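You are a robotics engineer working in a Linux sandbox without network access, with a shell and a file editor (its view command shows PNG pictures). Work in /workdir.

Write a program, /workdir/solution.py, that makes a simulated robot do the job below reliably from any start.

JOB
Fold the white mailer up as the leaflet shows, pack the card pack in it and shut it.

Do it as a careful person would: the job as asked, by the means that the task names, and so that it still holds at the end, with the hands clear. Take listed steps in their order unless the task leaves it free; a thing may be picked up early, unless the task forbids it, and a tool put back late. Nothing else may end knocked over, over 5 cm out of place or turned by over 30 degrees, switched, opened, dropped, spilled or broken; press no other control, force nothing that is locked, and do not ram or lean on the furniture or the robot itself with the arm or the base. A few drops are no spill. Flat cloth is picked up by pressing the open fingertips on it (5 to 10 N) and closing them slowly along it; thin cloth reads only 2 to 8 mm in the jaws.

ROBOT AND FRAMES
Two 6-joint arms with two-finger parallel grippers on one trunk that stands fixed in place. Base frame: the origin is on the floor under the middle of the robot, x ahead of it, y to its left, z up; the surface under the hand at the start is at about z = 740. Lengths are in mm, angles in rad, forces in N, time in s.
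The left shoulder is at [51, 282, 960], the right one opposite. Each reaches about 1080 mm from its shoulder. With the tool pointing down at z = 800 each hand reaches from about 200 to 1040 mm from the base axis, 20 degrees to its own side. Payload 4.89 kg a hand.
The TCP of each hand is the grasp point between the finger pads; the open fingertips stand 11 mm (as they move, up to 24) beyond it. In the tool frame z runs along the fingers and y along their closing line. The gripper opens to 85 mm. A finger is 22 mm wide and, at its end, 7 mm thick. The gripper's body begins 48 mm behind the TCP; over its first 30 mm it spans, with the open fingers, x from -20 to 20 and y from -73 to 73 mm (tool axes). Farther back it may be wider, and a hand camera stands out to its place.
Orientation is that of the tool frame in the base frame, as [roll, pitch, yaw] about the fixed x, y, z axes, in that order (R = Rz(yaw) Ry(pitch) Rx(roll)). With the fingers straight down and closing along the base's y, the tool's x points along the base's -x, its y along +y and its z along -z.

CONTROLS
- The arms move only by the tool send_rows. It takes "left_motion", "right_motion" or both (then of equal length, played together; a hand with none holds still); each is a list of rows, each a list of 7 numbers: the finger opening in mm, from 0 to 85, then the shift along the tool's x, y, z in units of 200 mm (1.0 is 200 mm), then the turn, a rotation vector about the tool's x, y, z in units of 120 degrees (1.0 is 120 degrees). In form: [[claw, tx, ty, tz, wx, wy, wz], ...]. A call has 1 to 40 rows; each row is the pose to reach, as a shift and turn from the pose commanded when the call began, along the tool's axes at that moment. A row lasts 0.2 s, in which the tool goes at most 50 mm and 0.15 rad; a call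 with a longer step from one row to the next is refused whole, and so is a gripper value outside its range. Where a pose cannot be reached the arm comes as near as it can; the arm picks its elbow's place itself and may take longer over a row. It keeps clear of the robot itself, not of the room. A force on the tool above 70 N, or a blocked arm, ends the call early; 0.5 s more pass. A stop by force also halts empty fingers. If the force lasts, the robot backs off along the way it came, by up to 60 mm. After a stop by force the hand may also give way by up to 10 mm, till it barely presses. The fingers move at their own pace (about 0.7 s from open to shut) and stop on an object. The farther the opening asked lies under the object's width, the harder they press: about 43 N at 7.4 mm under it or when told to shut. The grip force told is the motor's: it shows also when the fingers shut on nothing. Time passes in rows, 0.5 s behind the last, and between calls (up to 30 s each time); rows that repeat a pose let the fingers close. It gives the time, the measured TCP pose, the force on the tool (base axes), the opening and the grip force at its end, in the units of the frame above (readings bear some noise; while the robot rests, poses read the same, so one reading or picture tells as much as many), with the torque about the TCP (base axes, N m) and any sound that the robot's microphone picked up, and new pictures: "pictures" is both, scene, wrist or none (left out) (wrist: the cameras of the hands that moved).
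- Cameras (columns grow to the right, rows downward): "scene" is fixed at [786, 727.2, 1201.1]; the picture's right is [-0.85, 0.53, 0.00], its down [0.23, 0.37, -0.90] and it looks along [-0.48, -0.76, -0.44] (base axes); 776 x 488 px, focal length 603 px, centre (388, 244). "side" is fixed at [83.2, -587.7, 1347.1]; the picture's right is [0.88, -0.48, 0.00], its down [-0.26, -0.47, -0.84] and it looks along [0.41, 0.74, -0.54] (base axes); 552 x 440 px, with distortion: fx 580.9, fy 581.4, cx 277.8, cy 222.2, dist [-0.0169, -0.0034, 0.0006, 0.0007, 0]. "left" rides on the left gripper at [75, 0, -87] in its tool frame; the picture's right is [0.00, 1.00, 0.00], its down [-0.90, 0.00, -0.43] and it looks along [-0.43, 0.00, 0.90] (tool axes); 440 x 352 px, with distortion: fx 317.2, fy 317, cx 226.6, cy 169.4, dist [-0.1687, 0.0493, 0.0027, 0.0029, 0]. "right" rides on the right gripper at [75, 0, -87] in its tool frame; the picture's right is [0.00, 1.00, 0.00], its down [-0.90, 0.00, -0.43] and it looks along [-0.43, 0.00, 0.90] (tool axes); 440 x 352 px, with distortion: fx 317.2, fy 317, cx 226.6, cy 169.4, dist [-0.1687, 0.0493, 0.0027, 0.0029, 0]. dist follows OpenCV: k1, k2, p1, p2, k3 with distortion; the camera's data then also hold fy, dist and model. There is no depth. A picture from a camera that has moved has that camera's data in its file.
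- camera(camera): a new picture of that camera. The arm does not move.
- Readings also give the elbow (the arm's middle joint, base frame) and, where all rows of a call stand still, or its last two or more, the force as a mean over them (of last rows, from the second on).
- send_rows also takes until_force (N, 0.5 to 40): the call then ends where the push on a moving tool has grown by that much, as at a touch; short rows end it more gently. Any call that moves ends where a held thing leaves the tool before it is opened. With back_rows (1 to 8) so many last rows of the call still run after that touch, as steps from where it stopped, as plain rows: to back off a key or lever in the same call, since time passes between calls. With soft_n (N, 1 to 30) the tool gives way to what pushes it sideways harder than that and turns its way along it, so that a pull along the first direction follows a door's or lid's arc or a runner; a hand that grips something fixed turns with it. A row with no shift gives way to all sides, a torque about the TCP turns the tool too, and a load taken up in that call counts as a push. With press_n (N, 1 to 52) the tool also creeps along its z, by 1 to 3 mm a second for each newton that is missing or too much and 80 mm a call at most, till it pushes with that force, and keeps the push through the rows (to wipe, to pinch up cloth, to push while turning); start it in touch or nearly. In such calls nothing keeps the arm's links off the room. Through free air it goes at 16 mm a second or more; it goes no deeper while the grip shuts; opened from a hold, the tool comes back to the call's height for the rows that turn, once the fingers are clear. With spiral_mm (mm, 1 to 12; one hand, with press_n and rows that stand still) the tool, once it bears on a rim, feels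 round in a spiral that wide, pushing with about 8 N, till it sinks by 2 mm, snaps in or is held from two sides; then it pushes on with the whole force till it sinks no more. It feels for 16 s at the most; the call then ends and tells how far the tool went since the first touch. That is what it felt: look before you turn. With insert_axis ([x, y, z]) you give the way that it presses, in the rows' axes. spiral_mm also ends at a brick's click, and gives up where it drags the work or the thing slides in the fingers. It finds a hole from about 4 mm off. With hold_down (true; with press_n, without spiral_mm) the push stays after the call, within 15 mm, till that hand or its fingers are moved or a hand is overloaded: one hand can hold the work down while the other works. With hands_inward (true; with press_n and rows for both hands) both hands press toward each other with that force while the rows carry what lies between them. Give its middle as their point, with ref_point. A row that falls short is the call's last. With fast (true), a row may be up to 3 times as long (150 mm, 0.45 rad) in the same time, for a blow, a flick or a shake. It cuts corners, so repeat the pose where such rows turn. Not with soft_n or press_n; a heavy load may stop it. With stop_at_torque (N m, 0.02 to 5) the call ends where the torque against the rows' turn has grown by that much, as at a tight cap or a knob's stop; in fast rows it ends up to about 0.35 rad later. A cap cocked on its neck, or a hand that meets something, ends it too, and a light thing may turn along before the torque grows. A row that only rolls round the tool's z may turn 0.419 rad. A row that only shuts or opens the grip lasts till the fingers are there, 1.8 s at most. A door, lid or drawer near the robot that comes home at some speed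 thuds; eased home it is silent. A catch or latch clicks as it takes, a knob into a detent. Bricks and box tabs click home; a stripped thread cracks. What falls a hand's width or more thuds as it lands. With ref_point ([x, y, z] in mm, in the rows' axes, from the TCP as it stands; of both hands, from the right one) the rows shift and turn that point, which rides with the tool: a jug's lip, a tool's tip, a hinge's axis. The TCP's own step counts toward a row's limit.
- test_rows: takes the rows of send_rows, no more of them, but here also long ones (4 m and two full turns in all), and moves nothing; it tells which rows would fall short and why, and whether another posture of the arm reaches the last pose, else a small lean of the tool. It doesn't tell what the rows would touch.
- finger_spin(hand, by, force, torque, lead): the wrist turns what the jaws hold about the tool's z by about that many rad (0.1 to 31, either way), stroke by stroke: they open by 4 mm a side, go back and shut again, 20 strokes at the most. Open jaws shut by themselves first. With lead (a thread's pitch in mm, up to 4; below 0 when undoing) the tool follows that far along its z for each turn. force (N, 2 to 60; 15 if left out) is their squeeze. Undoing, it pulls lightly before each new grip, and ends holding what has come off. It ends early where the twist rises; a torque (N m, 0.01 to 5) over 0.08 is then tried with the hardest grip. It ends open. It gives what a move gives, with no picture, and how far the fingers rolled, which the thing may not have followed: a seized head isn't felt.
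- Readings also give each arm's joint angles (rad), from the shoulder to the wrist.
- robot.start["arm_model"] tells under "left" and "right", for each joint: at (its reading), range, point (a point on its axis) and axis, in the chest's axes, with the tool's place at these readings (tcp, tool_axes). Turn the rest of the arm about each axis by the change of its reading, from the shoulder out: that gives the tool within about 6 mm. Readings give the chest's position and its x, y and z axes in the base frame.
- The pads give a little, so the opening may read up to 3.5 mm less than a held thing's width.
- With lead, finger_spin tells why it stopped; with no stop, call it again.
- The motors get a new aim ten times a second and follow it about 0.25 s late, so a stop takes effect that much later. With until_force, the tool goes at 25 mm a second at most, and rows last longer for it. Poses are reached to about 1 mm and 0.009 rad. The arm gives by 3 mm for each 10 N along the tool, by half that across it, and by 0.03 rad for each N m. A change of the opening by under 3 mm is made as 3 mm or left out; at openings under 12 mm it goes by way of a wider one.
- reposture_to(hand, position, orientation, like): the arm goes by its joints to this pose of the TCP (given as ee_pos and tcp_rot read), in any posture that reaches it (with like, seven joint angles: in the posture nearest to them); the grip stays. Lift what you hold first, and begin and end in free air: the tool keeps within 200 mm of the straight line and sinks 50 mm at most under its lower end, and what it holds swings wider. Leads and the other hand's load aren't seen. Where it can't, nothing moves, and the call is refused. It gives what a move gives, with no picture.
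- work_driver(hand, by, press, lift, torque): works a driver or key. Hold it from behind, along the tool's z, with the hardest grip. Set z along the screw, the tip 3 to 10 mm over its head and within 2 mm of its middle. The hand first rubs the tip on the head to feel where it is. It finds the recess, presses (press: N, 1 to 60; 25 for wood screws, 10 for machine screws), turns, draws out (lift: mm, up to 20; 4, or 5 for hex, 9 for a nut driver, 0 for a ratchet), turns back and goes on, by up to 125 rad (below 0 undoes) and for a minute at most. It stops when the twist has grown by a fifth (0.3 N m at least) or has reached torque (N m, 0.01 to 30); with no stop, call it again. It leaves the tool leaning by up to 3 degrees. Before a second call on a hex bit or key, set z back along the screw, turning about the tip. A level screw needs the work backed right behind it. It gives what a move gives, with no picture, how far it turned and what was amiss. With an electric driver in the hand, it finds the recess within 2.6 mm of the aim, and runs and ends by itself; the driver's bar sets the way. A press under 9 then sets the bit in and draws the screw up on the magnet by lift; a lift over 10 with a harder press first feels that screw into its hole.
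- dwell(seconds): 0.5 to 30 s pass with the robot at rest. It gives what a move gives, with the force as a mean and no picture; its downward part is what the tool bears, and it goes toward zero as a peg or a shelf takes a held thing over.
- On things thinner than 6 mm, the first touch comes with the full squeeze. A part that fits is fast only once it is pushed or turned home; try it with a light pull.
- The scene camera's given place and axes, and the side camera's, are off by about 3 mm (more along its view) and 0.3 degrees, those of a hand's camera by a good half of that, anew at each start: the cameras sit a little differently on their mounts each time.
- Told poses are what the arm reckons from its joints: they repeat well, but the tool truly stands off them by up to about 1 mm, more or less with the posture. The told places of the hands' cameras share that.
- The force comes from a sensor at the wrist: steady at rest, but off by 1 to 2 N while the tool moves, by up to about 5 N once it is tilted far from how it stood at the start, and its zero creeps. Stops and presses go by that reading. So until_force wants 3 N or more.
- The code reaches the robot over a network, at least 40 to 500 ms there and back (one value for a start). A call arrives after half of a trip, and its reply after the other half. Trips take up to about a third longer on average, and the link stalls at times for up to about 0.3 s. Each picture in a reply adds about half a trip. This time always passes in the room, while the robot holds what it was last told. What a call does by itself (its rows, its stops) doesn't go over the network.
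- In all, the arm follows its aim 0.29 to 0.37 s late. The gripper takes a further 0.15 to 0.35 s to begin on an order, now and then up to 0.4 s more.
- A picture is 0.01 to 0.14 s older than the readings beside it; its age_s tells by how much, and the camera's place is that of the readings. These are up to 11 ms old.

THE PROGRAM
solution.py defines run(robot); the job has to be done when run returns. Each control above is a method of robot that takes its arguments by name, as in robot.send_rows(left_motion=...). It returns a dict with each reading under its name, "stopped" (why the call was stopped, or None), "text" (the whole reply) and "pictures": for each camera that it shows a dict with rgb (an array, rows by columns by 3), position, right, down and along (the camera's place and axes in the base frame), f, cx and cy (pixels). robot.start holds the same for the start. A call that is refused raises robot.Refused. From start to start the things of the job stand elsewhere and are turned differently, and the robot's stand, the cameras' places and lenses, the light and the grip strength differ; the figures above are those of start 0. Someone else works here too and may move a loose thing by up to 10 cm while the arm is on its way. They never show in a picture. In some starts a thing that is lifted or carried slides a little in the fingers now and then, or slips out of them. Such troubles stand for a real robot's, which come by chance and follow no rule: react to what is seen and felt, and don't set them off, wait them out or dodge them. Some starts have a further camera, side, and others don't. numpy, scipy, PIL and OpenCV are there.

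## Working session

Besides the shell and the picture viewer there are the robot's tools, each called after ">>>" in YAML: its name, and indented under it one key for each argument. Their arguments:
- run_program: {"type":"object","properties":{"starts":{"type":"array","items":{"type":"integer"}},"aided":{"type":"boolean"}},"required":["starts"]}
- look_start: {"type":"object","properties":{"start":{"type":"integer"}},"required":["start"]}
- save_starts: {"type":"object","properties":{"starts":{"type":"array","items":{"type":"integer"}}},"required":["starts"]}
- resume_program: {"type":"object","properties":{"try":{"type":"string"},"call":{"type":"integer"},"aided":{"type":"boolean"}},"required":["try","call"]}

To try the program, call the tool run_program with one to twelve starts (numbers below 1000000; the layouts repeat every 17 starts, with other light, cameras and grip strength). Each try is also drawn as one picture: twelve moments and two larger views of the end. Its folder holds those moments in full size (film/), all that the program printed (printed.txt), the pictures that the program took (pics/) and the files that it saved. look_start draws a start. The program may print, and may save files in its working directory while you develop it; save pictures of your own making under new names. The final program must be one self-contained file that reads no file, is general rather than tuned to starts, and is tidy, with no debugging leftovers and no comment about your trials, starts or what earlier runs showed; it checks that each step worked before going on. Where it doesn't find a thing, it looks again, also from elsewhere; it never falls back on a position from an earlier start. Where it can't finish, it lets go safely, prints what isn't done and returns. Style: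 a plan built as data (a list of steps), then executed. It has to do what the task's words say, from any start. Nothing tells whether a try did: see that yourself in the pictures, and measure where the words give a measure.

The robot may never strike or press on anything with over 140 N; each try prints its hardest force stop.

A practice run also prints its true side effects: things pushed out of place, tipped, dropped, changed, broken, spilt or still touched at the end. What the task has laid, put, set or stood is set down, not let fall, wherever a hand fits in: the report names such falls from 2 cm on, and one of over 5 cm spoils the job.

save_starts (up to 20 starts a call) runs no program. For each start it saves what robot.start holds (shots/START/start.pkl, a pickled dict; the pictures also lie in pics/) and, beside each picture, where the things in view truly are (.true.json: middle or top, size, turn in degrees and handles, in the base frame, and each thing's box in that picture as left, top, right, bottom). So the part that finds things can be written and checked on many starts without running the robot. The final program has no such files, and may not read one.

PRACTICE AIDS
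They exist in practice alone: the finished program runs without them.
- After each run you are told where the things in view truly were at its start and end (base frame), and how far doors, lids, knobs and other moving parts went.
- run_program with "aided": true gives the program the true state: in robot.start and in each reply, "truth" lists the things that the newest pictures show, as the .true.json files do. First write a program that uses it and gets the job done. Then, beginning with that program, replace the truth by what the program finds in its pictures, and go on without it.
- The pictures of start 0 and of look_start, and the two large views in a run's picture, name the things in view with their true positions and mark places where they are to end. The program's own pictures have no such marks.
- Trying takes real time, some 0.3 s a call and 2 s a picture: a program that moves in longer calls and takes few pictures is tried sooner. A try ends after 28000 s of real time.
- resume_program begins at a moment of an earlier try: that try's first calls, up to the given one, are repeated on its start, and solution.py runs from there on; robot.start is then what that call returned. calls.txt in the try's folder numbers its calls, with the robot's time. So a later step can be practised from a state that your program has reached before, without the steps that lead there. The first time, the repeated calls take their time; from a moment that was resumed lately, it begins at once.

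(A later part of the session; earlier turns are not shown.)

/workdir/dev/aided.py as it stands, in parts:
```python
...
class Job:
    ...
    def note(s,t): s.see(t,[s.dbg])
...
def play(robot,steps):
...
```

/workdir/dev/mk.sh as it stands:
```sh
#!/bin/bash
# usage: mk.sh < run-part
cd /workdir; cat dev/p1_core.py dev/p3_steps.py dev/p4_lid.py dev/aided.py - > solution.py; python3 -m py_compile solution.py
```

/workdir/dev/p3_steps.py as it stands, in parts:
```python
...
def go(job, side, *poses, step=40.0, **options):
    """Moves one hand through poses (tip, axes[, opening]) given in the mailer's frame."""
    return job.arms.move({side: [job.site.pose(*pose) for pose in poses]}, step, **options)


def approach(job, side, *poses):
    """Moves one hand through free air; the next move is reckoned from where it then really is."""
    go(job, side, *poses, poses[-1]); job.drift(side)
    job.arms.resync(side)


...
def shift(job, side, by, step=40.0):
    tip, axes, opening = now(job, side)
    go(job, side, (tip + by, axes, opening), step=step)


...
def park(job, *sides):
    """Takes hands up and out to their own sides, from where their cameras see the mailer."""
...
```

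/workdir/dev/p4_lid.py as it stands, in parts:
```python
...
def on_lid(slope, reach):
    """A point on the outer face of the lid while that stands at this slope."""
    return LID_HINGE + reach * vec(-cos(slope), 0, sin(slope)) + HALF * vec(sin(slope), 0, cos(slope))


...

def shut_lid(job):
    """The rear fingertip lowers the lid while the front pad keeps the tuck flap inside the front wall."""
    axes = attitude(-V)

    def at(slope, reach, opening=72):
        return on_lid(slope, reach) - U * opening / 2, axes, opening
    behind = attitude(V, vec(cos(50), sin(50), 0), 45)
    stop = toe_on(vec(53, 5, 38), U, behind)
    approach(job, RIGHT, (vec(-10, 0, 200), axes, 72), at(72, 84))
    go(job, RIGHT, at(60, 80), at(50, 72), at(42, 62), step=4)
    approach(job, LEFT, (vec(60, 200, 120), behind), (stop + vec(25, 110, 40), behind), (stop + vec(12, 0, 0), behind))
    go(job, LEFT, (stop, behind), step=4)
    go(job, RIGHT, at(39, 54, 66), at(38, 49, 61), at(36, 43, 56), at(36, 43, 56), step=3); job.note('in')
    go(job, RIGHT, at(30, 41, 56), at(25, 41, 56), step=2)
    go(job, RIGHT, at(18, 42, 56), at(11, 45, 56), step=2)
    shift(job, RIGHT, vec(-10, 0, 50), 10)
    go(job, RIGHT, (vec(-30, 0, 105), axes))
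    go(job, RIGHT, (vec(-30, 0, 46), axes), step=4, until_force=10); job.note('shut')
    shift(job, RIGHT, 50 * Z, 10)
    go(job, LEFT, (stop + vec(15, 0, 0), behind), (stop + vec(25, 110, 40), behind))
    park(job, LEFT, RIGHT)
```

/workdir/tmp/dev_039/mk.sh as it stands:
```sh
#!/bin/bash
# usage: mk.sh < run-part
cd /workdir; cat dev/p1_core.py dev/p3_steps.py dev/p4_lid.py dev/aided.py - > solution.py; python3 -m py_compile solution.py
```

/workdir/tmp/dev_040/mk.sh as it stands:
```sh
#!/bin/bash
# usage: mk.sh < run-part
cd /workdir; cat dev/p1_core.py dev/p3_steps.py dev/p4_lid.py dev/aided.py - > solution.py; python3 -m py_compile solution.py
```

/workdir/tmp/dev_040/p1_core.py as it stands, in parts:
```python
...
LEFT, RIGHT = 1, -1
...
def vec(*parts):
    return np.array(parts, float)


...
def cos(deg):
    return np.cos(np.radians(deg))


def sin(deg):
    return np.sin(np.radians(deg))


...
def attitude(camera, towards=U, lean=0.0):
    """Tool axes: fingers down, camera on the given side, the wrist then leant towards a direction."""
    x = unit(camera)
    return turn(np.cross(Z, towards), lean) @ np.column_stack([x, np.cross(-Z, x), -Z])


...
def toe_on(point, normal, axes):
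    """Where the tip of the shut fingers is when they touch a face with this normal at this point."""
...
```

>>> run_program:
  starts: [14,3]
  aided: true

```text
start 14: the program ran to its end; ended at 623 s after 267 calls; force stops 0; side effects: none; picture: runs/045_start14/film.png
truly, at the start (base frame, mm): white mailer middle [371.0, 117.0, 741.0], turned -30.0 degrees; card pack middle [386.0, -132.0, 752.0], turned -51.0 degrees; white mailer inside top [373.0, 121.0, 742.0], turned -30.0 degrees; mailer leaflet middle [748.0, 193.0, 873.0], turned -101.0 degrees; white mailer right inner wall middle [511.0, 38.0, 741.0], turned to 0.0 degrees (shut 90.0, open 0.0); white mailer right front ear middle [427.0, 2.0, 741.0], turned to -0.0 degrees (shut 90.0, open 0.0); white mailer tuck flap middle [480.0, 307.0, 741.0], turned to -0.0 degrees (shut 90.0, open 0.0); white mailer right wall top middle [489.0, 50.0, 741.0], turned to -0.0 degrees (shut 90.0, open 0.0); white mailer right outer wall middle [467.0, 63.0, 741.0], turned to -0.0 degrees (shut 90.0, open 0.0); white mailer right lid wing middle [528.0, 201.0, 741.0], turned to 0.0 degrees (shut 90.0, open 0.0); white mailer lid middle [445.0, 246.0, 741.0], turned to -0.0 degrees (shut 90.0, open 0.0); white mailer right back ear middle [499.0, 128.0, 741.0], turned to 0.0 degrees (shut 90.0, open 0.0); white mailer front wall middle [335.0, 53.0, 741.0], turned to 0.0 degrees (shut 90.0, open 0.0); white mailer left lid wing middle [364.0, 294.0, 741.0], turned to 0.0 degrees (shut 90.0, open 0.0); white mailer back wall middle [408.0, 182.0, 741.0], turned to -0.0 degrees (shut 90.0, open 0.0)
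truly, at the end (base frame, mm): white mailer middle [428.0, 164.0, 741.0], turned -88.0 degrees; card pack middle [425.0, 157.0, 754.0], turned 92.0 degrees; white mailer tuck flap middle [383.0, 162.0, 849.0], turned to 55.1 degrees (shut 90.0, open 0.0); white mailer left lid wing middle [425.0, 240.0, 809.0], turned to 96.1 degrees (shut 90.0, open 0.0); white mailer right lid wing middle [430.0, 91.0, 810.0], turned to 103.2 degrees (shut 90.0, open 0.0); white mailer left wall top middle [425.0, 248.0, 788.0], turned to 89.8 degrees (shut 90.0, open 0.0); white mailer right wall top middle [431.0, 80.0, 788.0], turned to 87.0 degrees (shut 90.0, open 0.0); white mailer lid middle [440.0, 165.0, 821.0], turned to 47.5 degrees (shut 90.0, open 0.0); white mailer left outer wall middle [425.0, 250.0, 765.0], turned to 89.4 degrees (shut 90.0, open 0.0); white mailer left inner wall middle [425.0, 245.0, 765.0], turned to 89.3 degrees (shut 90.0, open 0.0); white mailer right outer wall middle [431.0, 78.0, 765.0], turned to 89.4 degrees (shut 90.0, open 0.0); white mailer front wall middle [377.0, 162.0, 764.0], turned to 90.7 degrees (shut 90.0, open 0.0); white mailer back wall middle [478.0, 166.0, 765.0], turned to 91.3 degrees (shut 90.0, open 0.0); mailer leaflet middle [748.0, 193.0, 873.0], turned -101.0 degrees
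truly, parts that move: white mailer right inner wall turns from 90 (shut) to 0 (open) degrees: 0 at the start, 0 to 106.7 on the way, 92.1 at the end; white mailer right front ear turns from 90 (shut) to 0 (open) degrees: -0 at the start, -25.4 to 158.4 on the way, 89.4 at the end; white mailer tuck flap turns from 90 (shut) to 0 (open) degrees: -0 at the start, -0.2 to 133.9 on the way, 55.1 at the end; white mailer right wall top turns from 90 (shut) to 0 (open) degrees: -0 at the start, -0 to 88 on the way, 87 at the end; white mailer right outer wall turns from 90 (shut) to 0 (open) degrees: -0 at the start, -3.4 to 90.5 on the way, 89.4 at the end; white mailer right lid wing turns from 90 (shut) to 0 (open) degrees: 0 at the start, 0 to 172.1 on the way, 103.2 at the end; white mailer lid turns from 90 (shut) to 0 (open) degrees: -0 at the start, -8.4 to 87 on the way, 47.5 at the end; white mailer right back ear turns from 90 (shut) to 0 (open) degrees: 0 at the start, -64.7 to 161 on the way, 89.5 at the end
.0, 741.0] 0.0 F=89 B=89 lfe=89 rfe=89 lbe=89 lO=89 rO=89 lT=90 rT=87 lI=89 rI=92 F [-2 -1  0] [0 0 0] w 1.9 85.2
    drift l[-0.7 0.5 0.4]
[30 gripped] t=478 [425.0, 163.0, 741.0] 0.0 F=89 B=89 lfe=89 rfe=89 lbe=89 lO=89 rO=89 lT=90 rT=87 lI=89 rI=92 F [-2 -1  0] [1 0 1] w 1.9 55.9
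    drift r[ 0. -0.1 0.4]
down 13.522276438533368
[31 released] t=495 [427.0, 163.0, 741.0] 1.0 F=88 B=84 Lid=-8 lfe=89 rfe=89 lbe=89 rbe=89 lO=89 rO=89 lT=90 rT=87 lI=89 rI=92 F [ 1 -1  0] [-3  0  0] w 1.9 63.6
[32 pack_in] t=504 [426.0, 163.0, 741.0] 0.0 lfe=89 rfe=89 lbe=89 lO=89 rO=89 lT=90 rT=87 lI=89 rI=92 F [-1 -1 -1] [0 0 0] w 85.2 85.2
    drift l[-0.9 0.1 0.4] r[-0.1 0.3 -0.6]
[33 confirm] t=514 [425.0, 163.0, 741.0] 0.0 F=89 B=89 lfe=89 lbe=89 rbe=89 lO=89 lT=90 rT=87 lI=89 F [-4  0 -1] [0 0 1] w 1.9 85.2
    drift l[0.7 0.4 0.7]
[34 tuck] t=522 [425.0, 163.0, 741.0] 0.0 F=89 B=90 T=134 lfe=89 lbe=89 lO=89 lT=90 rT=87 lI=89 rI=92 F [-5  0 -1] [0 1 4] w 1.9 0.0
    drift r[-0.1 0.7 0.9]
[35 squeezed] t=539 [427.0, 162.0, 741.0] 1.0 B=90 T=70 rW=172 lbe=89 rbe=89 lO=89 rO=89 lT=90 rT=87 lI=89 rI=92 F [-2 -1 -1] [-2 -2 -1] w 1.9 7.2
    drift r[-0.1 0.1 -0.2]
[36 squeezed] t=552 [429.0, 164.0, 742.0] -1.0 B=90 T=70 lW=172 rW=172 lbe=89 rbe=89 lO=89 rO=89 lT=90 rT=87 lI=89 rI=92 F [-4 -1 -1] [ 0 -1 -1] w 7.7 7.2
    drift l[-0.4 -0.2 -1.1]
[37 fold_lid_flaps] t=565 [428.0, 163.0, 741.0] -1.0 T=70 lW=96 rW=104 lfe=89 rfe=89 lbe=89 lO=89 rO=89 lT=90 rT=87 lI=89 rI=92 F [0 0 0] [1 0 1] w 85.2 85.2
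    drift l[ 0.3 -0.8 0.2] r[-0.2 -0.8 -0.3]
[38 creased] t=579 [432.0, 163.0, 741.0] 0.0 F=90 B=92 Lid=58 T=70 lW=96 rW=103 lfe=89 rfe=89 lO=89 lT=90 rT=87 lI=89 rI=92 F [ 0  0 -1] [1 0 2] w 85.2 0.0
    drift r[-0. -0.2 -1.3]
[39 crease_lid] t=586 [427.0, 164.0, 741.0] 2.0 Lid=29 T=70 lW=96 rW=103 lfe=89 rfe=89 lbe=89 lO=89 rO=89 lT=90 rT=87 lI=89 rI=92 F [ 0 -1 -1] [0 0 1] w 85.2 85.2
    drift l[-0.6 0.  0.3] r[ 0.1 0.3 -0.1]
[40 in] t=602 [431.0, 164.0, 741.0] 2.0 F=90 B=91 Lid=54 T=103 lW=96 rW=103 lbe=89 rbe=89 lO=89 lT=90 rT=87 lI=89 rI=92 F [-4 -2  0] [-1  1  3] w 0.0 56.9
    drift r[ 0.1 -0.2 -0.1] l[ 0.2 1.4 -0.7]
[41 shut] t=615 [428.0, 164.0, 741.0] 2.0 F=92 B=92 Lid=87 T=53 lW=96 rW=103 lfe=90 rfe=90 lbe=90 lT=90 rT=87 lI=89 rI=92 F [-4 -2  0] [-1 -2 10] w 0.0 0.0
[42 shut_lid] t=622 [428.0, 164.0, 741.0] 2.0 Lid=48 T=55 lW=96 rW=103 lfe=89 rfe=89 lbe=89 lO=89 rO=89 lT=90 rT=87 lI=89 rI=92 F [-1 -1 -1] [1 0 1] w 85.2 85.2
    drift l[ 0.4 0.5 -0.3] r[-0.5 0.2 -0.5]

start 3: the program ran to its end; ended at 660 s after 286 calls; force stops 0; side effects: none; picture: runs/045_start3/film.png
truly, at the start (base frame, mm): white mailer middle [320.0, 139.0, 741.0], turned -95.0 degrees; card pack middle [418.0, -101.0, 752.0], turned -20.0 degrees; white mailer inside top [324.0, 139.0, 742.0], turned -95.0 degrees; white mailer right lid wing middle [460.0, 31.0, 741.0], turned to 0.0 degrees (shut 90.0, open 0.0); white mailer right back ear middle [383.0, 28.0, 741.0], turned to 0.0 degrees (shut 90.0, open 0.0); white mailer left lid wing middle [478.0, 220.0, 741.0], turned to 0.0 degrees (shut 90.0, open 0.0); white mailer tuck flap middle [537.0, 119.0, 741.0], turned to -0.0 degrees (shut 90.0, open 0.0); white mailer left back ear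 middle [402.0, 237.0, 741.0], turned to 0.0 degrees (shut 90.0, open 0.0); white mailer left inner wall middle [335.0, 299.0, 741.0], turned to 0.0 degrees (shut 90.0, open 0.0); white mailer left wall top middle [332.0, 274.0, 741.0], turned to -0.0 degrees (shut 90.0, open 0.0); mailer leaflet middle [717.0, 219.0, 873.0], turned -81.0 degrees; white mailer lid middle [467.0, 126.0, 741.0], turned to -0.0 degrees (shut 90.0, open 0.0); white mailer left outer wall middle [330.0, 248.0, 741.0], turned to -0.0 degrees (shut 90.0, open 0.0); white mailer right inner wall middle [305.0, -21.0, 741.0], turned to 0.0 degrees (shut 90.0, open 0.0); white mailer right wall top middle [307.0, 5.0, 741.0], turned to -0.0 degrees (shut 90.0, open 0.0); white mailer right outer wall middle [310.0, 30.0, 741.0], turned to -0.0 degrees (shut 90.0, open 0.0)
truly, at the end (base frame, mm): white mailer middle [433.0, 185.0, 741.0], turned -88.0 degrees; white mailer inside top [437.0, 185.0, 742.0], turned -88.0 degrees; white mailer left wall top middle [431.0, 269.0, 788.0], turned to 89.3 degrees (shut 90.0, open 0.0); white mailer right wall top middle [436.0, 101.0, 788.0], turned to 88.6 degrees (shut 90.0, open 0.0); white mailer left lid wing middle [430.0, 261.0, 769.0], turned to 94.3 degrees (shut 90.0, open 0.0); white mailer left outer wall middle [431.0, 271.0, 765.0], turned to 89.4 degrees (shut 90.0, open 0.0); white mailer left inner wall middle [431.0, 266.0, 765.0], turned to 89.8 degrees (shut 90.0, open 0.0); white mailer right lid wing middle [434.0, 111.0, 770.0], turned to 103.2 degrees (shut 90.0, open 0.0); white mailer right inner wall middle [436.0, 104.0, 765.0], turned to 90.5 degrees (shut 90.0, open 0.0); white mailer right outer wall middle [436.0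, 99.0, 765.0], turned to 89.4 degrees (shut 90.0, open 0.0); white mailer lid middle [433.0, 185.0, 786.0], turned to 90.8 degrees (shut 90.0, open 0.0); white mailer front wall middle [382.0, 183.0, 764.0], turned to 89.3 degrees (shut 90.0, open 0.0); white mailer tuck flap middle [384.0, 183.0, 764.0], turned to 88.7 degrees (shut 90.0, open 0.0); white mailer back wall middle [484.0, 186.0, 765.0], turned to 91.1 degrees (shut 90.0, open 0.0); mailer leaflet middle [717.0, 219.0, 873.0], turned -81.0 degrees
truly, parts that move: white mailer right lid wing turns from 90 (shut) to 0 (open) degrees: 0 at the start, 0 to 172.1 on the way, 103.2 at the end; white mailer right back ear turns from 90 (shut) to 0 (open) degrees: 0 at the start, -59.8 to 160 on the way, 89.4 at the end; white mailer left lid wing turns from 90 (shut) to 0 (open) degrees: 0 at the start, -0.7 to 172 on the way, 94.3 at the end; white mailer tuck flap turns from 90 (shut) to 0 (open) degrees: -0 at the start, -0.2 to 134.7 on the way, 88.7 at the end; white mailer left back ear turns from 90 (shut) to 0 (open) degrees: 0 at the start, -59.8 to 157.7 on the way, 89.4 at the end; white mailer left inner wall turns from 90 (shut) to 0 (open) degrees: 0 at the start, 0 to 106.3 on the way, 89.8 at the end; white mailer left wall top turns from 90 (shut) to 0 (open) degrees: -0 at the start, -0.9 to 90.9 on the way, 89.3 at the end; white mailer lid turns from 90 (shut) to 0 (open) degrees: -0 at the start, -8.7 to 90.8 on the way, 90.8 at the end
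3.0, 741.0] 0.0 F=89 B=89 lfe=89 rfe=89 lbe=89 lO=89 rO=89 lT=90 rT=89 lI=90 rI=90 F [2 0 0] [-1 -1  0] w 2.0 85.2
    drift l[-1.3 -0.4 -0.3]
[34 gripped] t=517 [432.0, 183.0, 741.0] 0.0 F=89 B=89 lfe=89 rfe=89 lbe=89 lO=89 rO=89 lT=90 rT=89 lI=90 rI=90 F [ 2  0 -1] [0 0 1] w 2.0 56.0
    drift r[-0.3 0.3 0.1]
down 12.146732206359502
[35 released] t=533 [434.0, 184.0, 741.0] 0.0 F=88 B=84 Lid=-9 lfe=89 rfe=89 lbe=89 rbe=89 lO=89 rO=89 lT=90 rT=89 lI=90 rI=90 F [ 6 -1  0] [-4  0 -1] w 2.0 63.6
[36 pack_in] t=542 [432.0, 183.0, 741.0] 0.0 lfe=89 rfe=89 lbe=89 lO=89 rO=89 lT=90 rT=89 lI=90 rI=90 F [ 1 -1 -1] [0 0 0] w 85.2 85.2
    drift l[-0.2 -0.4 0.5] r[-0.2 0.4 -0. ]
[37 confirm] t=551 [431.0, 183.0, 741.0] 0.0 F=89 B=89 lfe=89 lbe=89 rbe=89 lO=89 lT=89 rT=89 lI=90 F [ 4  1 -1] [ 0 -1  0] w 2.0 85.2
    drift l[0.3 0.4 0.1]
[38 tuck] t=560 [431.0, 184.0, 741.0] 0.0 F=89 B=90 T=135 lfe=89 lbe=89 lO=89 lT=89 rT=89 lI=90 rI=90 F [5 1 0] [-1  0  3] w 2.0 0.0
    drift r[0.1 0.9 0.7]
[39 squeezed] t=577 [434.0, 183.0, 741.0] 1.0 B=90 T=71 rW=172 lbe=89 rbe=89 lO=89 rO=89 lT=89 rT=89 lI=90 rI=90 F [8 0 0] [-4 -2 -1] w 2.0 7.2
    drift r[-0.6 0.2 -0.6]
[40 squeezed] t=589 [435.0, 184.0, 741.0] 0.0 B=90 T=71 lW=172 rW=172 lbe=89 rbe=89 lO=89 rO=89 lT=89 rT=89 lI=90 rI=90 F [ 5  1 -1] [-2 -3 -1] w 7.2 7.2
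    drift l[-0.2 0.  0. ]
[41 fold_lid_flaps] t=602 [436.0, 184.0, 741.0] 0.0 T=71 lW=94 rW=104 lfe=89 rfe=89 lbe=89 lO=89 rO=89 lT=89 rT=89 lI=90 rI=90 F [ 1 -1 -2] [ 0 -1 -1] w 85.2 85.2
    drift l[-0.8 -0.5 -0.5] r[-0.5 -0.4 -1. ]
[42 creased] t=616 [439.0, 183.0, 741.0] 0.0 F=90 B=92 Lid=58 T=71 lW=94 rW=103 lfe=89 rfe=89 rO=89 lT=89 rT=89 lI=90 rI=90 F [ 2 -1 -1] [0 0 1] w 85.2 0.0
    drift r[-0.6 0.9 0.3]
[43 crease_lid] t=623 [434.0, 185.0, 741.0] 2.0 Lid=29 T=71 lW=94 rW=103 lfe=89 rfe=89 lbe=89 lO=89 rO=89 lT=89 rT=89 lI=90 rI=90 F [ 1 -1 -1] [ 0 -1 -1] w 85.2 85.2
    drift l[ 0.1 -0.  0.4] r[-0.1 -0.4 -0.4]
[44 in] t=639 [438.0, 184.0, 741.0] 2.0 F=90 B=91 Lid=53 T=104 lW=94 rW=103 lbe=89 rbe=89 lO=89 lT=89 rT=89 lI=90 rI=90 F [1 2 0] [-2  0  2] w 0.0 57.2
    drift r[-0.4 -0.2 -0.1] l[ 0.1 0.6 -0.7]
[45 shut] t=652 [433.0, 185.0, 741.0] 2.0 F=89 B=91 Lid=91 T=89 lW=94 rW=103 lfe=89 rfe=89 lbe=89 lT=89 rT=89 lI=90 rI=90 F [0 2 0] [0 0 2] w 0.0 0.0
[46 shut_lid] t=659 [433.0, 185.0, 741.0] 2.0 F=89 Lid=91 lW=94 rW=103 lfe=89 rfe=89 lbe=89 lO=89 rO=89 lT=89 rT=89 lI=90 rI=90 F [ 1  0 -1] [0 0 0] w 85.2 85.2
    drift l[-0. -1.  0.7] r[-0.9 0.5 -0.2]
```

```bash
cd /workdir; cp -r dev tmp/dev_045; grep -v drift runs/045_start14/printed.txt | cut -c1-190 | head -32; grep -v drift runs/045_start3/printed.txt | cut -c1-190 | sed -n '3,35p'; grep -h drift runs/045_start*/printed.txt | grep -o '[lr]\[[^]]*\]' | awk '{s=$0; gsub(/[lr\[\]]/," ",s); split(s,a," "); if (a[1]^2+a[2]^2+a[3]^2>3) print $0}' | tr '\n' ' '
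python3 - <<'E'
import cv2,numpy as np
T=[cv2.imread(f'runs/045_start14/{n}.png') for n in('n14_crease_walls','n18_fold_ears','n28_roll_side','n32_pack_in','n37_fold_lid_flaps','n39_crease_lid','n42_shut_lid')]+[cv2.imread('runs/045_start3/n46_shut_lid.png')]
print([t is None for t in T])
T=[t if t is not None else T[-1]*0 for t in T]
cv2.imwrite('tmp/a.png',(255*(np.vstack([np.hstack(T[i:i+2]) for i in range(0,8,2)])/255.)**0.8).astype(np.uint8))
E
```

```text
[1 survey] t=3 [371.0, 117.0, 741.0] 60.0  F [-2 -1  1] [ 0  0 -1] w 85.2 85.2
[2 survey] t=7 [371.0, 117.0, 741.0] 60.0  F [-1  0  0] [ 0  0 -1] w 85.2 85.2
[3 make_room] t=7 [371.0, 117.0, 741.0] 60.0  F [-1  0  0] [ 0  0 -1] w 85.2 85.2
[4 make_room] t=7 [371.0, 117.0, 741.0] 60.0  F [-1  0  0] [ 0  0 -1] w 85.2 85.2
[5 confirm] t=20 [371.0, 117.0, 741.0] 60.0  F [-9  0 37] [0 0 0] w 51.1 85.2
[6 start_front] t=56 [372.0, 118.0, 741.0] 61.0 F=55 F [-1  0 -1] [0 0 0] w 84.7 85.2
[7 carry] t=78 [355.0, 161.0, 741.0] 0.0 F=55 F [-1  1  0] [0 0 0] w 84.7 85.2
[8 confirm] t=90 [355.0, 161.0, 741.0] 0.0  F [-10  -2  29] [ 0 -1  0] w 0.0 85.2
reach 17.551462442638474
[9 over] t=118 [453.0, 160.0, 771.0] 0.0 F=-23 B=145 Lid=8 lfe=-16 lbe=-2 lO=-4 rO=-3 F [-9 -2 32] [ 9  0 11] w 0.0 1.9
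[10 crease_back] t=139 [357.0, 161.0, 741.0] 1.0 F=50 lfe=-5 F [ 0  0 -1] [ 0 -1  0] w 85.2 85.2
[11 carry] t=161 [428.0, 162.0, 741.0] 0.0 F=50 lfe=-5 F [-1  0 -1] [0 0 0] w 85.2 85.2
[12 confirm] t=174 [428.0, 163.0, 741.0] 0.0 F=50 B=77 lfe=-5 F [-6 -6 31] [0 0 0] w 71.5 85.2
[13 over] t=198 [422.0, 163.0, 741.0] -2.0 F=50 B=162 lfe=-5 lbe=-65 rbe=-65 F [-8 -2 37] [6 0 3] w 61.9 0.0
[14 crease_walls] t=243 [427.0, 163.0, 741.0] 0.0 F=90 lfe=-12 rfe=-12 lbe=-35 F [-1  0  0] [0 0 0] w 84.7 84.7
[15 confirm] t=253 [426.0, 163.0, 741.0] 0.0 F=89 B=98 lfe=-12 rfe=-12 lbe=-35 F [-1  0  0] [0 0 0] w 1.9 84.7
[16 fold_ears] t=286 [426.0, 163.0, 741.0] 0.0 F=89 lfe=-12 rfe=82 lbe=-35 rbe=83 F [-1 -1 -1] [ 0 -1  0] w 84.7 84.7
[17 confirm] t=297 [426.0, 163.0, 741.0] 0.0 F=89 B=89 lfe=-12 rfe=82 rbe=83 F [-1  0 -1] [ 0 -1  0] w 84.7 1.9
[18 fold_ears] t=332 [426.0, 163.0, 741.0] 0.0 F=89 lfe=83 rfe=82 lbe=83 rbe=83 F [-1  0 -1] [0 0 0] w 85.2 85.2
[19 confirm] t=342 [426.0, 163.0, 741.0] 0.0 F=89 B=89 lfe=83 rfe=82 lbe=83 rbe=83 F [-1  0  0] [0 0 0] w 1.9 85.2
[20 rolled] t=374 [427.0, 162.0, 748.0] 0.0 F=92 B=87 lfe=83 rfe=90 lbe=82 rbe=90 rO=90 rT=73 rI=106 F [-2  2  4] [ 1 -2 -4] w 1.9 7.2
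[21 stroked] t=380 [426.0, 164.0, 741.0] 0.0 F=89 B=88 lfe=83 rfe=90 lbe=82 rbe=90 rO=90 rT=88 rI=92 F [ 0  1 -2] [-1 -2 11] w 1.9 6.5 heard: click
[22 pressed] t=388 [426.0, 163.0, 741.0] 0.0 F=89 B=88 lfe=83 rfe=90 lbe=82 rbe=90 rO=90 rT=87 rI=92 F [-2  0 -1] [-1  0  7] w 1.9 0.0
[23 roll_side] t=396 [426.0, 163.0, 741.0] 0.0 F=89 lfe=83 rfe=89 lbe=82 rO=89 rT=87 rI=92 F [-1 -1  0] [ 0 -1  0] w 85.2 85.2
[24 confirm] t=406 [426.0, 163.0, 741.0] 0.0 F=89 B=88 lfe=83 rfe=89 lbe=82 rbe=89 rO=89 rT=87 rI=92 F [-1  0  0] [ 0 -1  1] w 85.2 1.9
[25 rolled] t=439 [426.0, 164.0, 749.0] 0.0 F=92 B=88 lfe=90 rfe=89 lbe=90 rbe=89 lO=90 rO=89 lT=73 rT=87 lI=107 rI=92 F [ 0  2 -6] [ 0 -4  6] w 6.7 1.9
[26 stroked] t=444 [425.0, 163.0, 741.0] 0.0 F=89 B=88 lfe=90 rfe=89 lbe=89 rbe=89 lO=90 rO=89 lT=87 rT=87 lI=94 rI=92 F [-2  0  7] [1 0 0] w 6.5 1.9
[27 pressed] t=452 [425.0, 162.0, 741.0] 0.0 F=89 lfe=89 rfe=89 lbe=89 rbe=89 lO=90 rO=89 lT=90 rT=87 lI=89 rI=92 F [-2  0  8] [ 1 -1  0] w 0.0 1.9 heard: click
[28 roll_side] t=460 [425.0, 163.0, 741.0] 0.0 lfe=89 rfe=89 lbe=89 lO=89 rO=89 lT=90 rT=87 lI=89 rI=92 F [-1 -1 -1] [ 0 -1  0] w 85.2 85.2
[29 confirm] t=470 [425.0, 163.0, 741.0] 0.0 F=89 B=89 lfe=89 rfe=89 lbe=89 lO=89 rO=89 lT=90 rT=87 lI=89 rI=92 F [-2 -1  0] [0 0 0] w 1.9 85.2
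[30 gripped] t=478 [425.0, 163.0, 741.0] 0.0 F=89 B=89 lfe=89 rfe=89 lbe=89 lO=89 rO=89 lT=90 rT=87 lI=89 rI=92 F [-2 -1  0] [1 0 1] w 1.9 55.9
down 13.522276438533368
[3 pressed] t=19 [320.0, 139.0, 741.0] -5.0  F [1 1 6] [ 0  0 -1] w 50.4 85.2
[4 slid] t=22 [345.0, 139.0, 741.0] -6.0  F [1 3 6] [ 0  0 -1] w 50.8 85.2
[5 make_room] t=30 [345.0, 139.0, 741.0] -6.0  F [1 0 0] [0 0 0] w 85.2 85.2
[6 pressed] t=42 [345.0, 139.0, 741.0] -6.0  F [1 1 6] [0 0 0] w 50.4 85.2
[7 slid] t=44 [355.0, 139.0, 741.0] -7.0  F [0 2 6] [0 0 0] w 50.8 85.2
[8 make_room] t=51 [355.0, 139.0, 741.0] -7.0  F [ 2 -1  0] [1 0 0] w 85.2 85.2
[9 confirm] t=63 [355.0, 139.0, 741.0] -7.0  F [-2  0 33] [0 0 0] w 52.0 85.2
[10 start_front] t=96 [356.0, 140.0, 741.0] -6.0 F=55 F [ 1 -1  0] [ 1  0 -1] w 84.8 85.2
[11 carry] t=117 [356.0, 180.0, 741.0] 0.0 F=55 F [ 2 -1  0] [ 0  0 -1] w 84.8 85.2
[12 confirm] t=128 [356.0, 180.0, 741.0] 0.0  F [-5  0 30] [0 0 0] w 0.0 85.2
reach 17.961413896786333
[13 over] t=157 [454.0, 180.0, 771.0] 0.0 F=-24 B=144 Lid=9 lfe=-16 lbe=-2 lO=-4 rO=-3 F [-3  1 29] [ 7 -1 11] w 0.0 2.0
[14 crease_back] t=178 [360.0, 180.0, 741.0] 0.0 F=50 lfe=-5 F [2 0 0] [0 0 0] w 85.2 85.2
[15 carry] t=199 [430.0, 181.0, 741.0] 0.0 F=50 lfe=-5 F [ 2 -1 -1] [0 0 0] w 85.2 85.2
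[16 confirm] t=212 [430.0, 182.0, 741.0] 0.0 F=50 B=76 lfe=-5 F [ 1  7 40] [ 0 -1  0] w 53.6 85.2
[17 over] t=236 [425.0, 182.0, 741.0] -1.0 F=50 B=161 lfe=-5 lbe=-60 rbe=-60 F [ 0  0 35] [ 6 -2  5] w 62.4 0.0
[18 crease_walls] t=280 [429.0, 182.0, 741.0] 0.0 F=90 lfe=-11 rfe=-11 lbe=-31 F [ 2  0 -1] [0 0 0] w 85.2 85.2
[19 confirm] t=290 [429.0, 182.0, 741.0] 0.0 F=89 B=97 lfe=-11 rfe=-11 lbe=-31 F [ 2  1 -1] [ 0  0 -1] w 2.0 85.2
[20 fold_ears] t=324 [429.0, 182.0, 741.0] 0.0 F=89 lfe=-11 rfe=82 lbe=-31 rbe=82 F [2 0 0] [ 0 -1  0] w 84.8 84.8
[21 confirm] t=334 [430.0, 182.0, 741.0] 0.0 F=89 B=88 lfe=-11 rfe=82 rbe=82 F [2 0 0] [0 0 0] w 84.8 2.0
[22 fold_ears] t=369 [430.0, 182.0, 741.0] 0.0 F=89 lfe=84 rfe=82 lbe=81 rbe=82 F [ 2  0 -1] [ 0  0 -1] w 85.2 85.2
[23 confirm] t=379 [429.0, 182.0, 741.0] 0.0 F=89 B=88 lfe=84 rfe=82 lbe=81 rbe=82 F [ 2  0 -1] [ 0  0 -1] w 2.0 85.2
[24 rolled] t=413 [431.0, 182.0, 747.0] 0.0 F=91 B=86 lfe=83 rfe=90 lbe=81 rbe=89 rO=90 rT=74 rI=105 F [2 0 0] [ 0 -1  0] w 2.0 7.6
[25 stroked] t=419 [431.0, 183.0, 741.0] 0.0 F=89 B=86 lfe=83 rfe=90 lbe=81 rbe=90 rO=90 rT=77 rI=104 F [ 3 -1 -6] [ 0 -2 22] w 2.0 6.4
[26 pressed] t=428 [432.0, 184.0, 742.0] 0.0 F=88 B=88 lfe=83 rfe=90 lbe=81 rbe=90 rO=90 rT=89 rI=90 F [ 3  0 -2] [-1 -2  6] w 2.0 0.0 heard: click
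[27 roll_side] t=436 [431.0, 184.0, 741.0] 0.0 lfe=83 rfe=89 lbe=81 rO=89 rT=89 rI=90 F [ 2  0 -1] [0 0 0] w 85.2 85.2
[28 confirm] t=446 [431.0, 184.0, 741.0] 0.0 F=89 B=88 lfe=83 rfe=89 lbe=81 rbe=89 rO=89 rT=89 rI=90 F [ 1 -1 -1] [ 0 -1  0] w 85.2 2.0
[29 rolled] t=479 [431.0, 184.0, 745.0] 0.0 F=91 B=88 lfe=90 rfe=89 lbe=89 rbe=89 lO=90 rO=89 lT=75 rT=89 lI=102 rI=90 F [ 0  0 -3] [ 0 -2  2] w 8.0 2.0
[30 stroked] t=484 [431.0, 183.0, 741.0] 0.0 F=89 B=89 lfe=90 rfe=89 lbe=90 rbe=89 lO=90 rO=89 lT=91 rT=89 lI=90 rI=90 F [ 0 -3 13] [ 1  0 -1] w 6.4 2.0 heard: click
[31 pressed] t=492 [431.0, 183.0, 741.0] 0.0 F=89 lfe=89 rfe=89 lbe=89 rbe=89 lO=89 rO=89 lT=90 rT=89 lI=90 rI=90 F [-1  0  8] [ 1 -2 -1] w 0.0 2.0
[32 roll_side] t=500 [431.0, 183.0, 741.0] 0.0 lfe=89 rfe=89 lbe=89 lO=89 rO=89 lT=90 rT=89 lI=90 rI=90 F [ 2 -1  0] [0 0 0] w 85.2 85.2
[33 confirm] t=510 [432.0, 183.0, 741.0] 0.0 F=89 B=89 lfe=89 rfe=89 lbe=89 lO=89 rO=89 lT=90 rT=89 lI=90 rI=90 F [2 0 0] [-1 -1  0] w 2.0 85.2
[34 gripped] t=517 [432.0, 183.0, 741.0] 0.0 F=89 B=89 lfe=89 rfe=89 lbe=89 lO=89 rO=89 lT=90 rT=89 lI=90 rI=90 F [ 2  0 -1] [0 0 1] w 2.0 56.0
l[ -2.1 -1.2 -10.5] r[2.1 0.1 0.4] l[ 0.2 -2.5 1.1] r[-0.3 3.4 1.2] l[ -2.3 -4.4 -10.3] l[-1.6 2.6 1. ] [False, False, False, False, False, False, False, False]
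```

View /workdir/tmp/a.png

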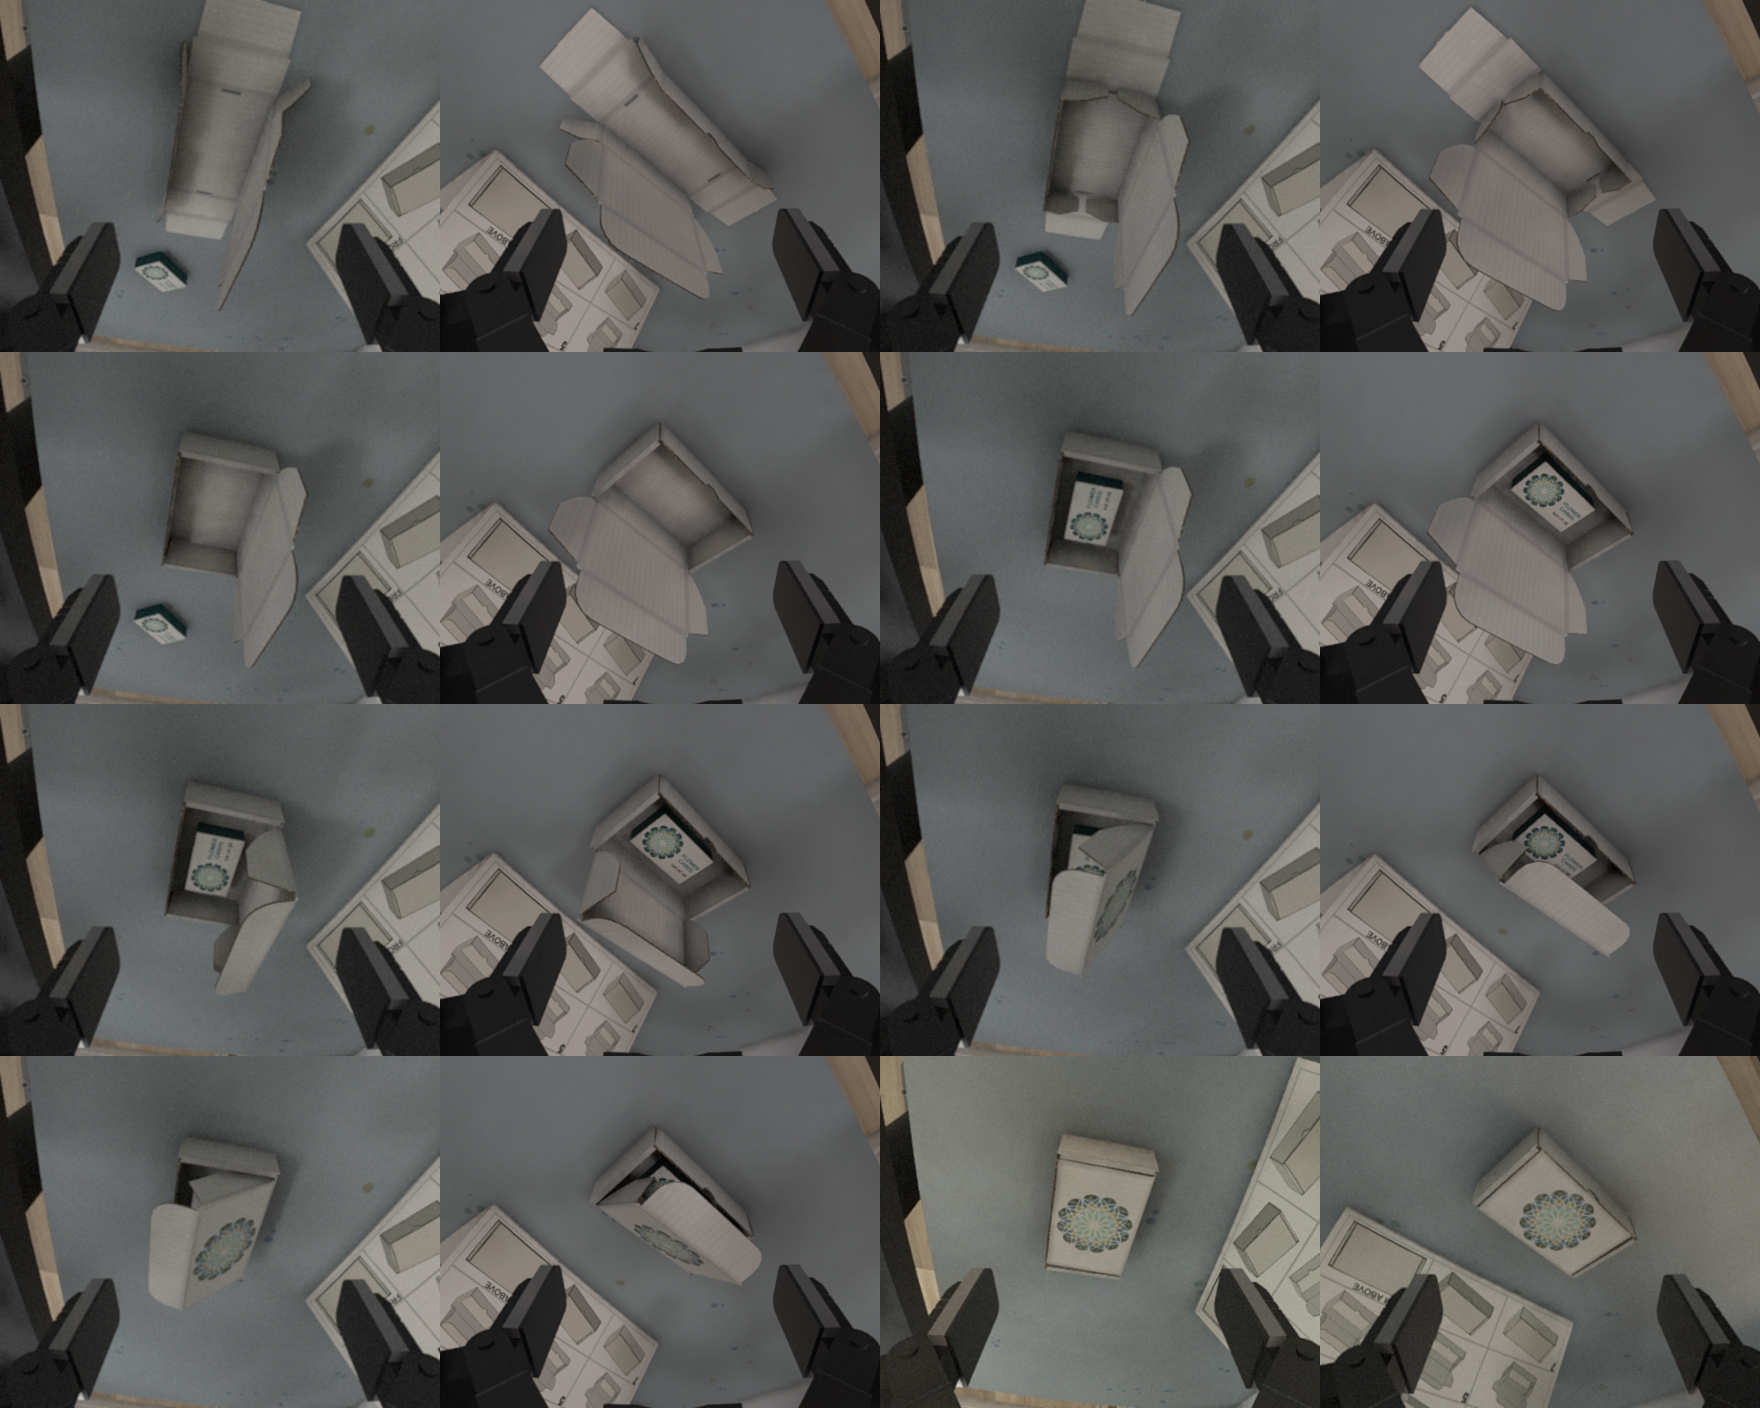

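```bash
cd /workdir; python3 - <<'E'
s=open('dev/p4_lid.py').read()
a=s.index('def shut_lid')
s=s[:a]+'''def shut_lid(job):
    """The rear fingertip lowers the lid while the front pad keeps the tuck flap inside the front wall."""
    def at(slope, reach, opening, tilt=6):
        axes = attitude(-V, -U, tilt)
        return on_lid(slope, reach) - vec(cos(tilt), 0, sin(tilt)) * opening / 2, axes, opening
    behind = attitude(V, vec(cos(50), sin(50), 0), 45)
    stop = toe_on(vec(50, 5, 38), U, behind)
    approach(job, RIGHT, (vec(-10, 0, 200), attitude(-V), 78), at(72, 84, 78))
    go(job, RIGHT, at(60, 80, 78), at(50, 72, 78), at(42, 62, 78), step=4); job.note('half')
    approach(job, LEFT, (vec(60, 200, 120), behind), (stop + vec(25, 110, 40), behind), (stop + vec(14, 0, 0), behind))
    go(job, LEFT, (stop, behind), step=4); job.note('backed')
    go(job, RIGHT, at(39, 55, 68), at(38, 50, 62), at(36, 45, 56), at(36, 45, 56), step=3); job.note('in')
    go(job, RIGHT, at(30, 41, 56), at(24, 39, 56), step=2); job.note('24')
    go(job, RIGHT, at(19, 40.5, 56), at(12, 43, 56), step=2); job.note('12')
    go(job, RIGHT, at(11, 43, 70, 3), at(11, 43, 70, 3), step=4)
    go(job, RIGHT, at(-2, 43, 70, 0), step=2); job.note('down')
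    shift(job, RIGHT, vec(-10, 0, 50), 10); job.note('free')
    go(job, RIGHT, (vec(-30, 0, 75), attitude(-V)))
    go(job, RIGHT, (vec(-30, 0, 47), attitude(-V)), step=4, until_force=8); job.note('shut')
    shift(job, RIGHT, 50 * Z, 10)
    go(job, LEFT, (stop + vec(15, 0, 0), behind), (stop + vec(25, 110, 40), behind))
    park(job, LEFT, RIGHT)
'''
open('dev/p4_lid.py','w').write(s)
E
dev/mk.sh <<'E'
def run(robot):
    play(robot,[(shut_lid,)])
E
awk '$2>584 && $2<588' runs/045_start14/calls.txt; tail -2 runs/045_start14/calls.txt
```

```text
246 586.1 s send_rows
247 586.4 s camera
248 586.7 s camera
266 622.2 s camera
267 622.5 s camera
```

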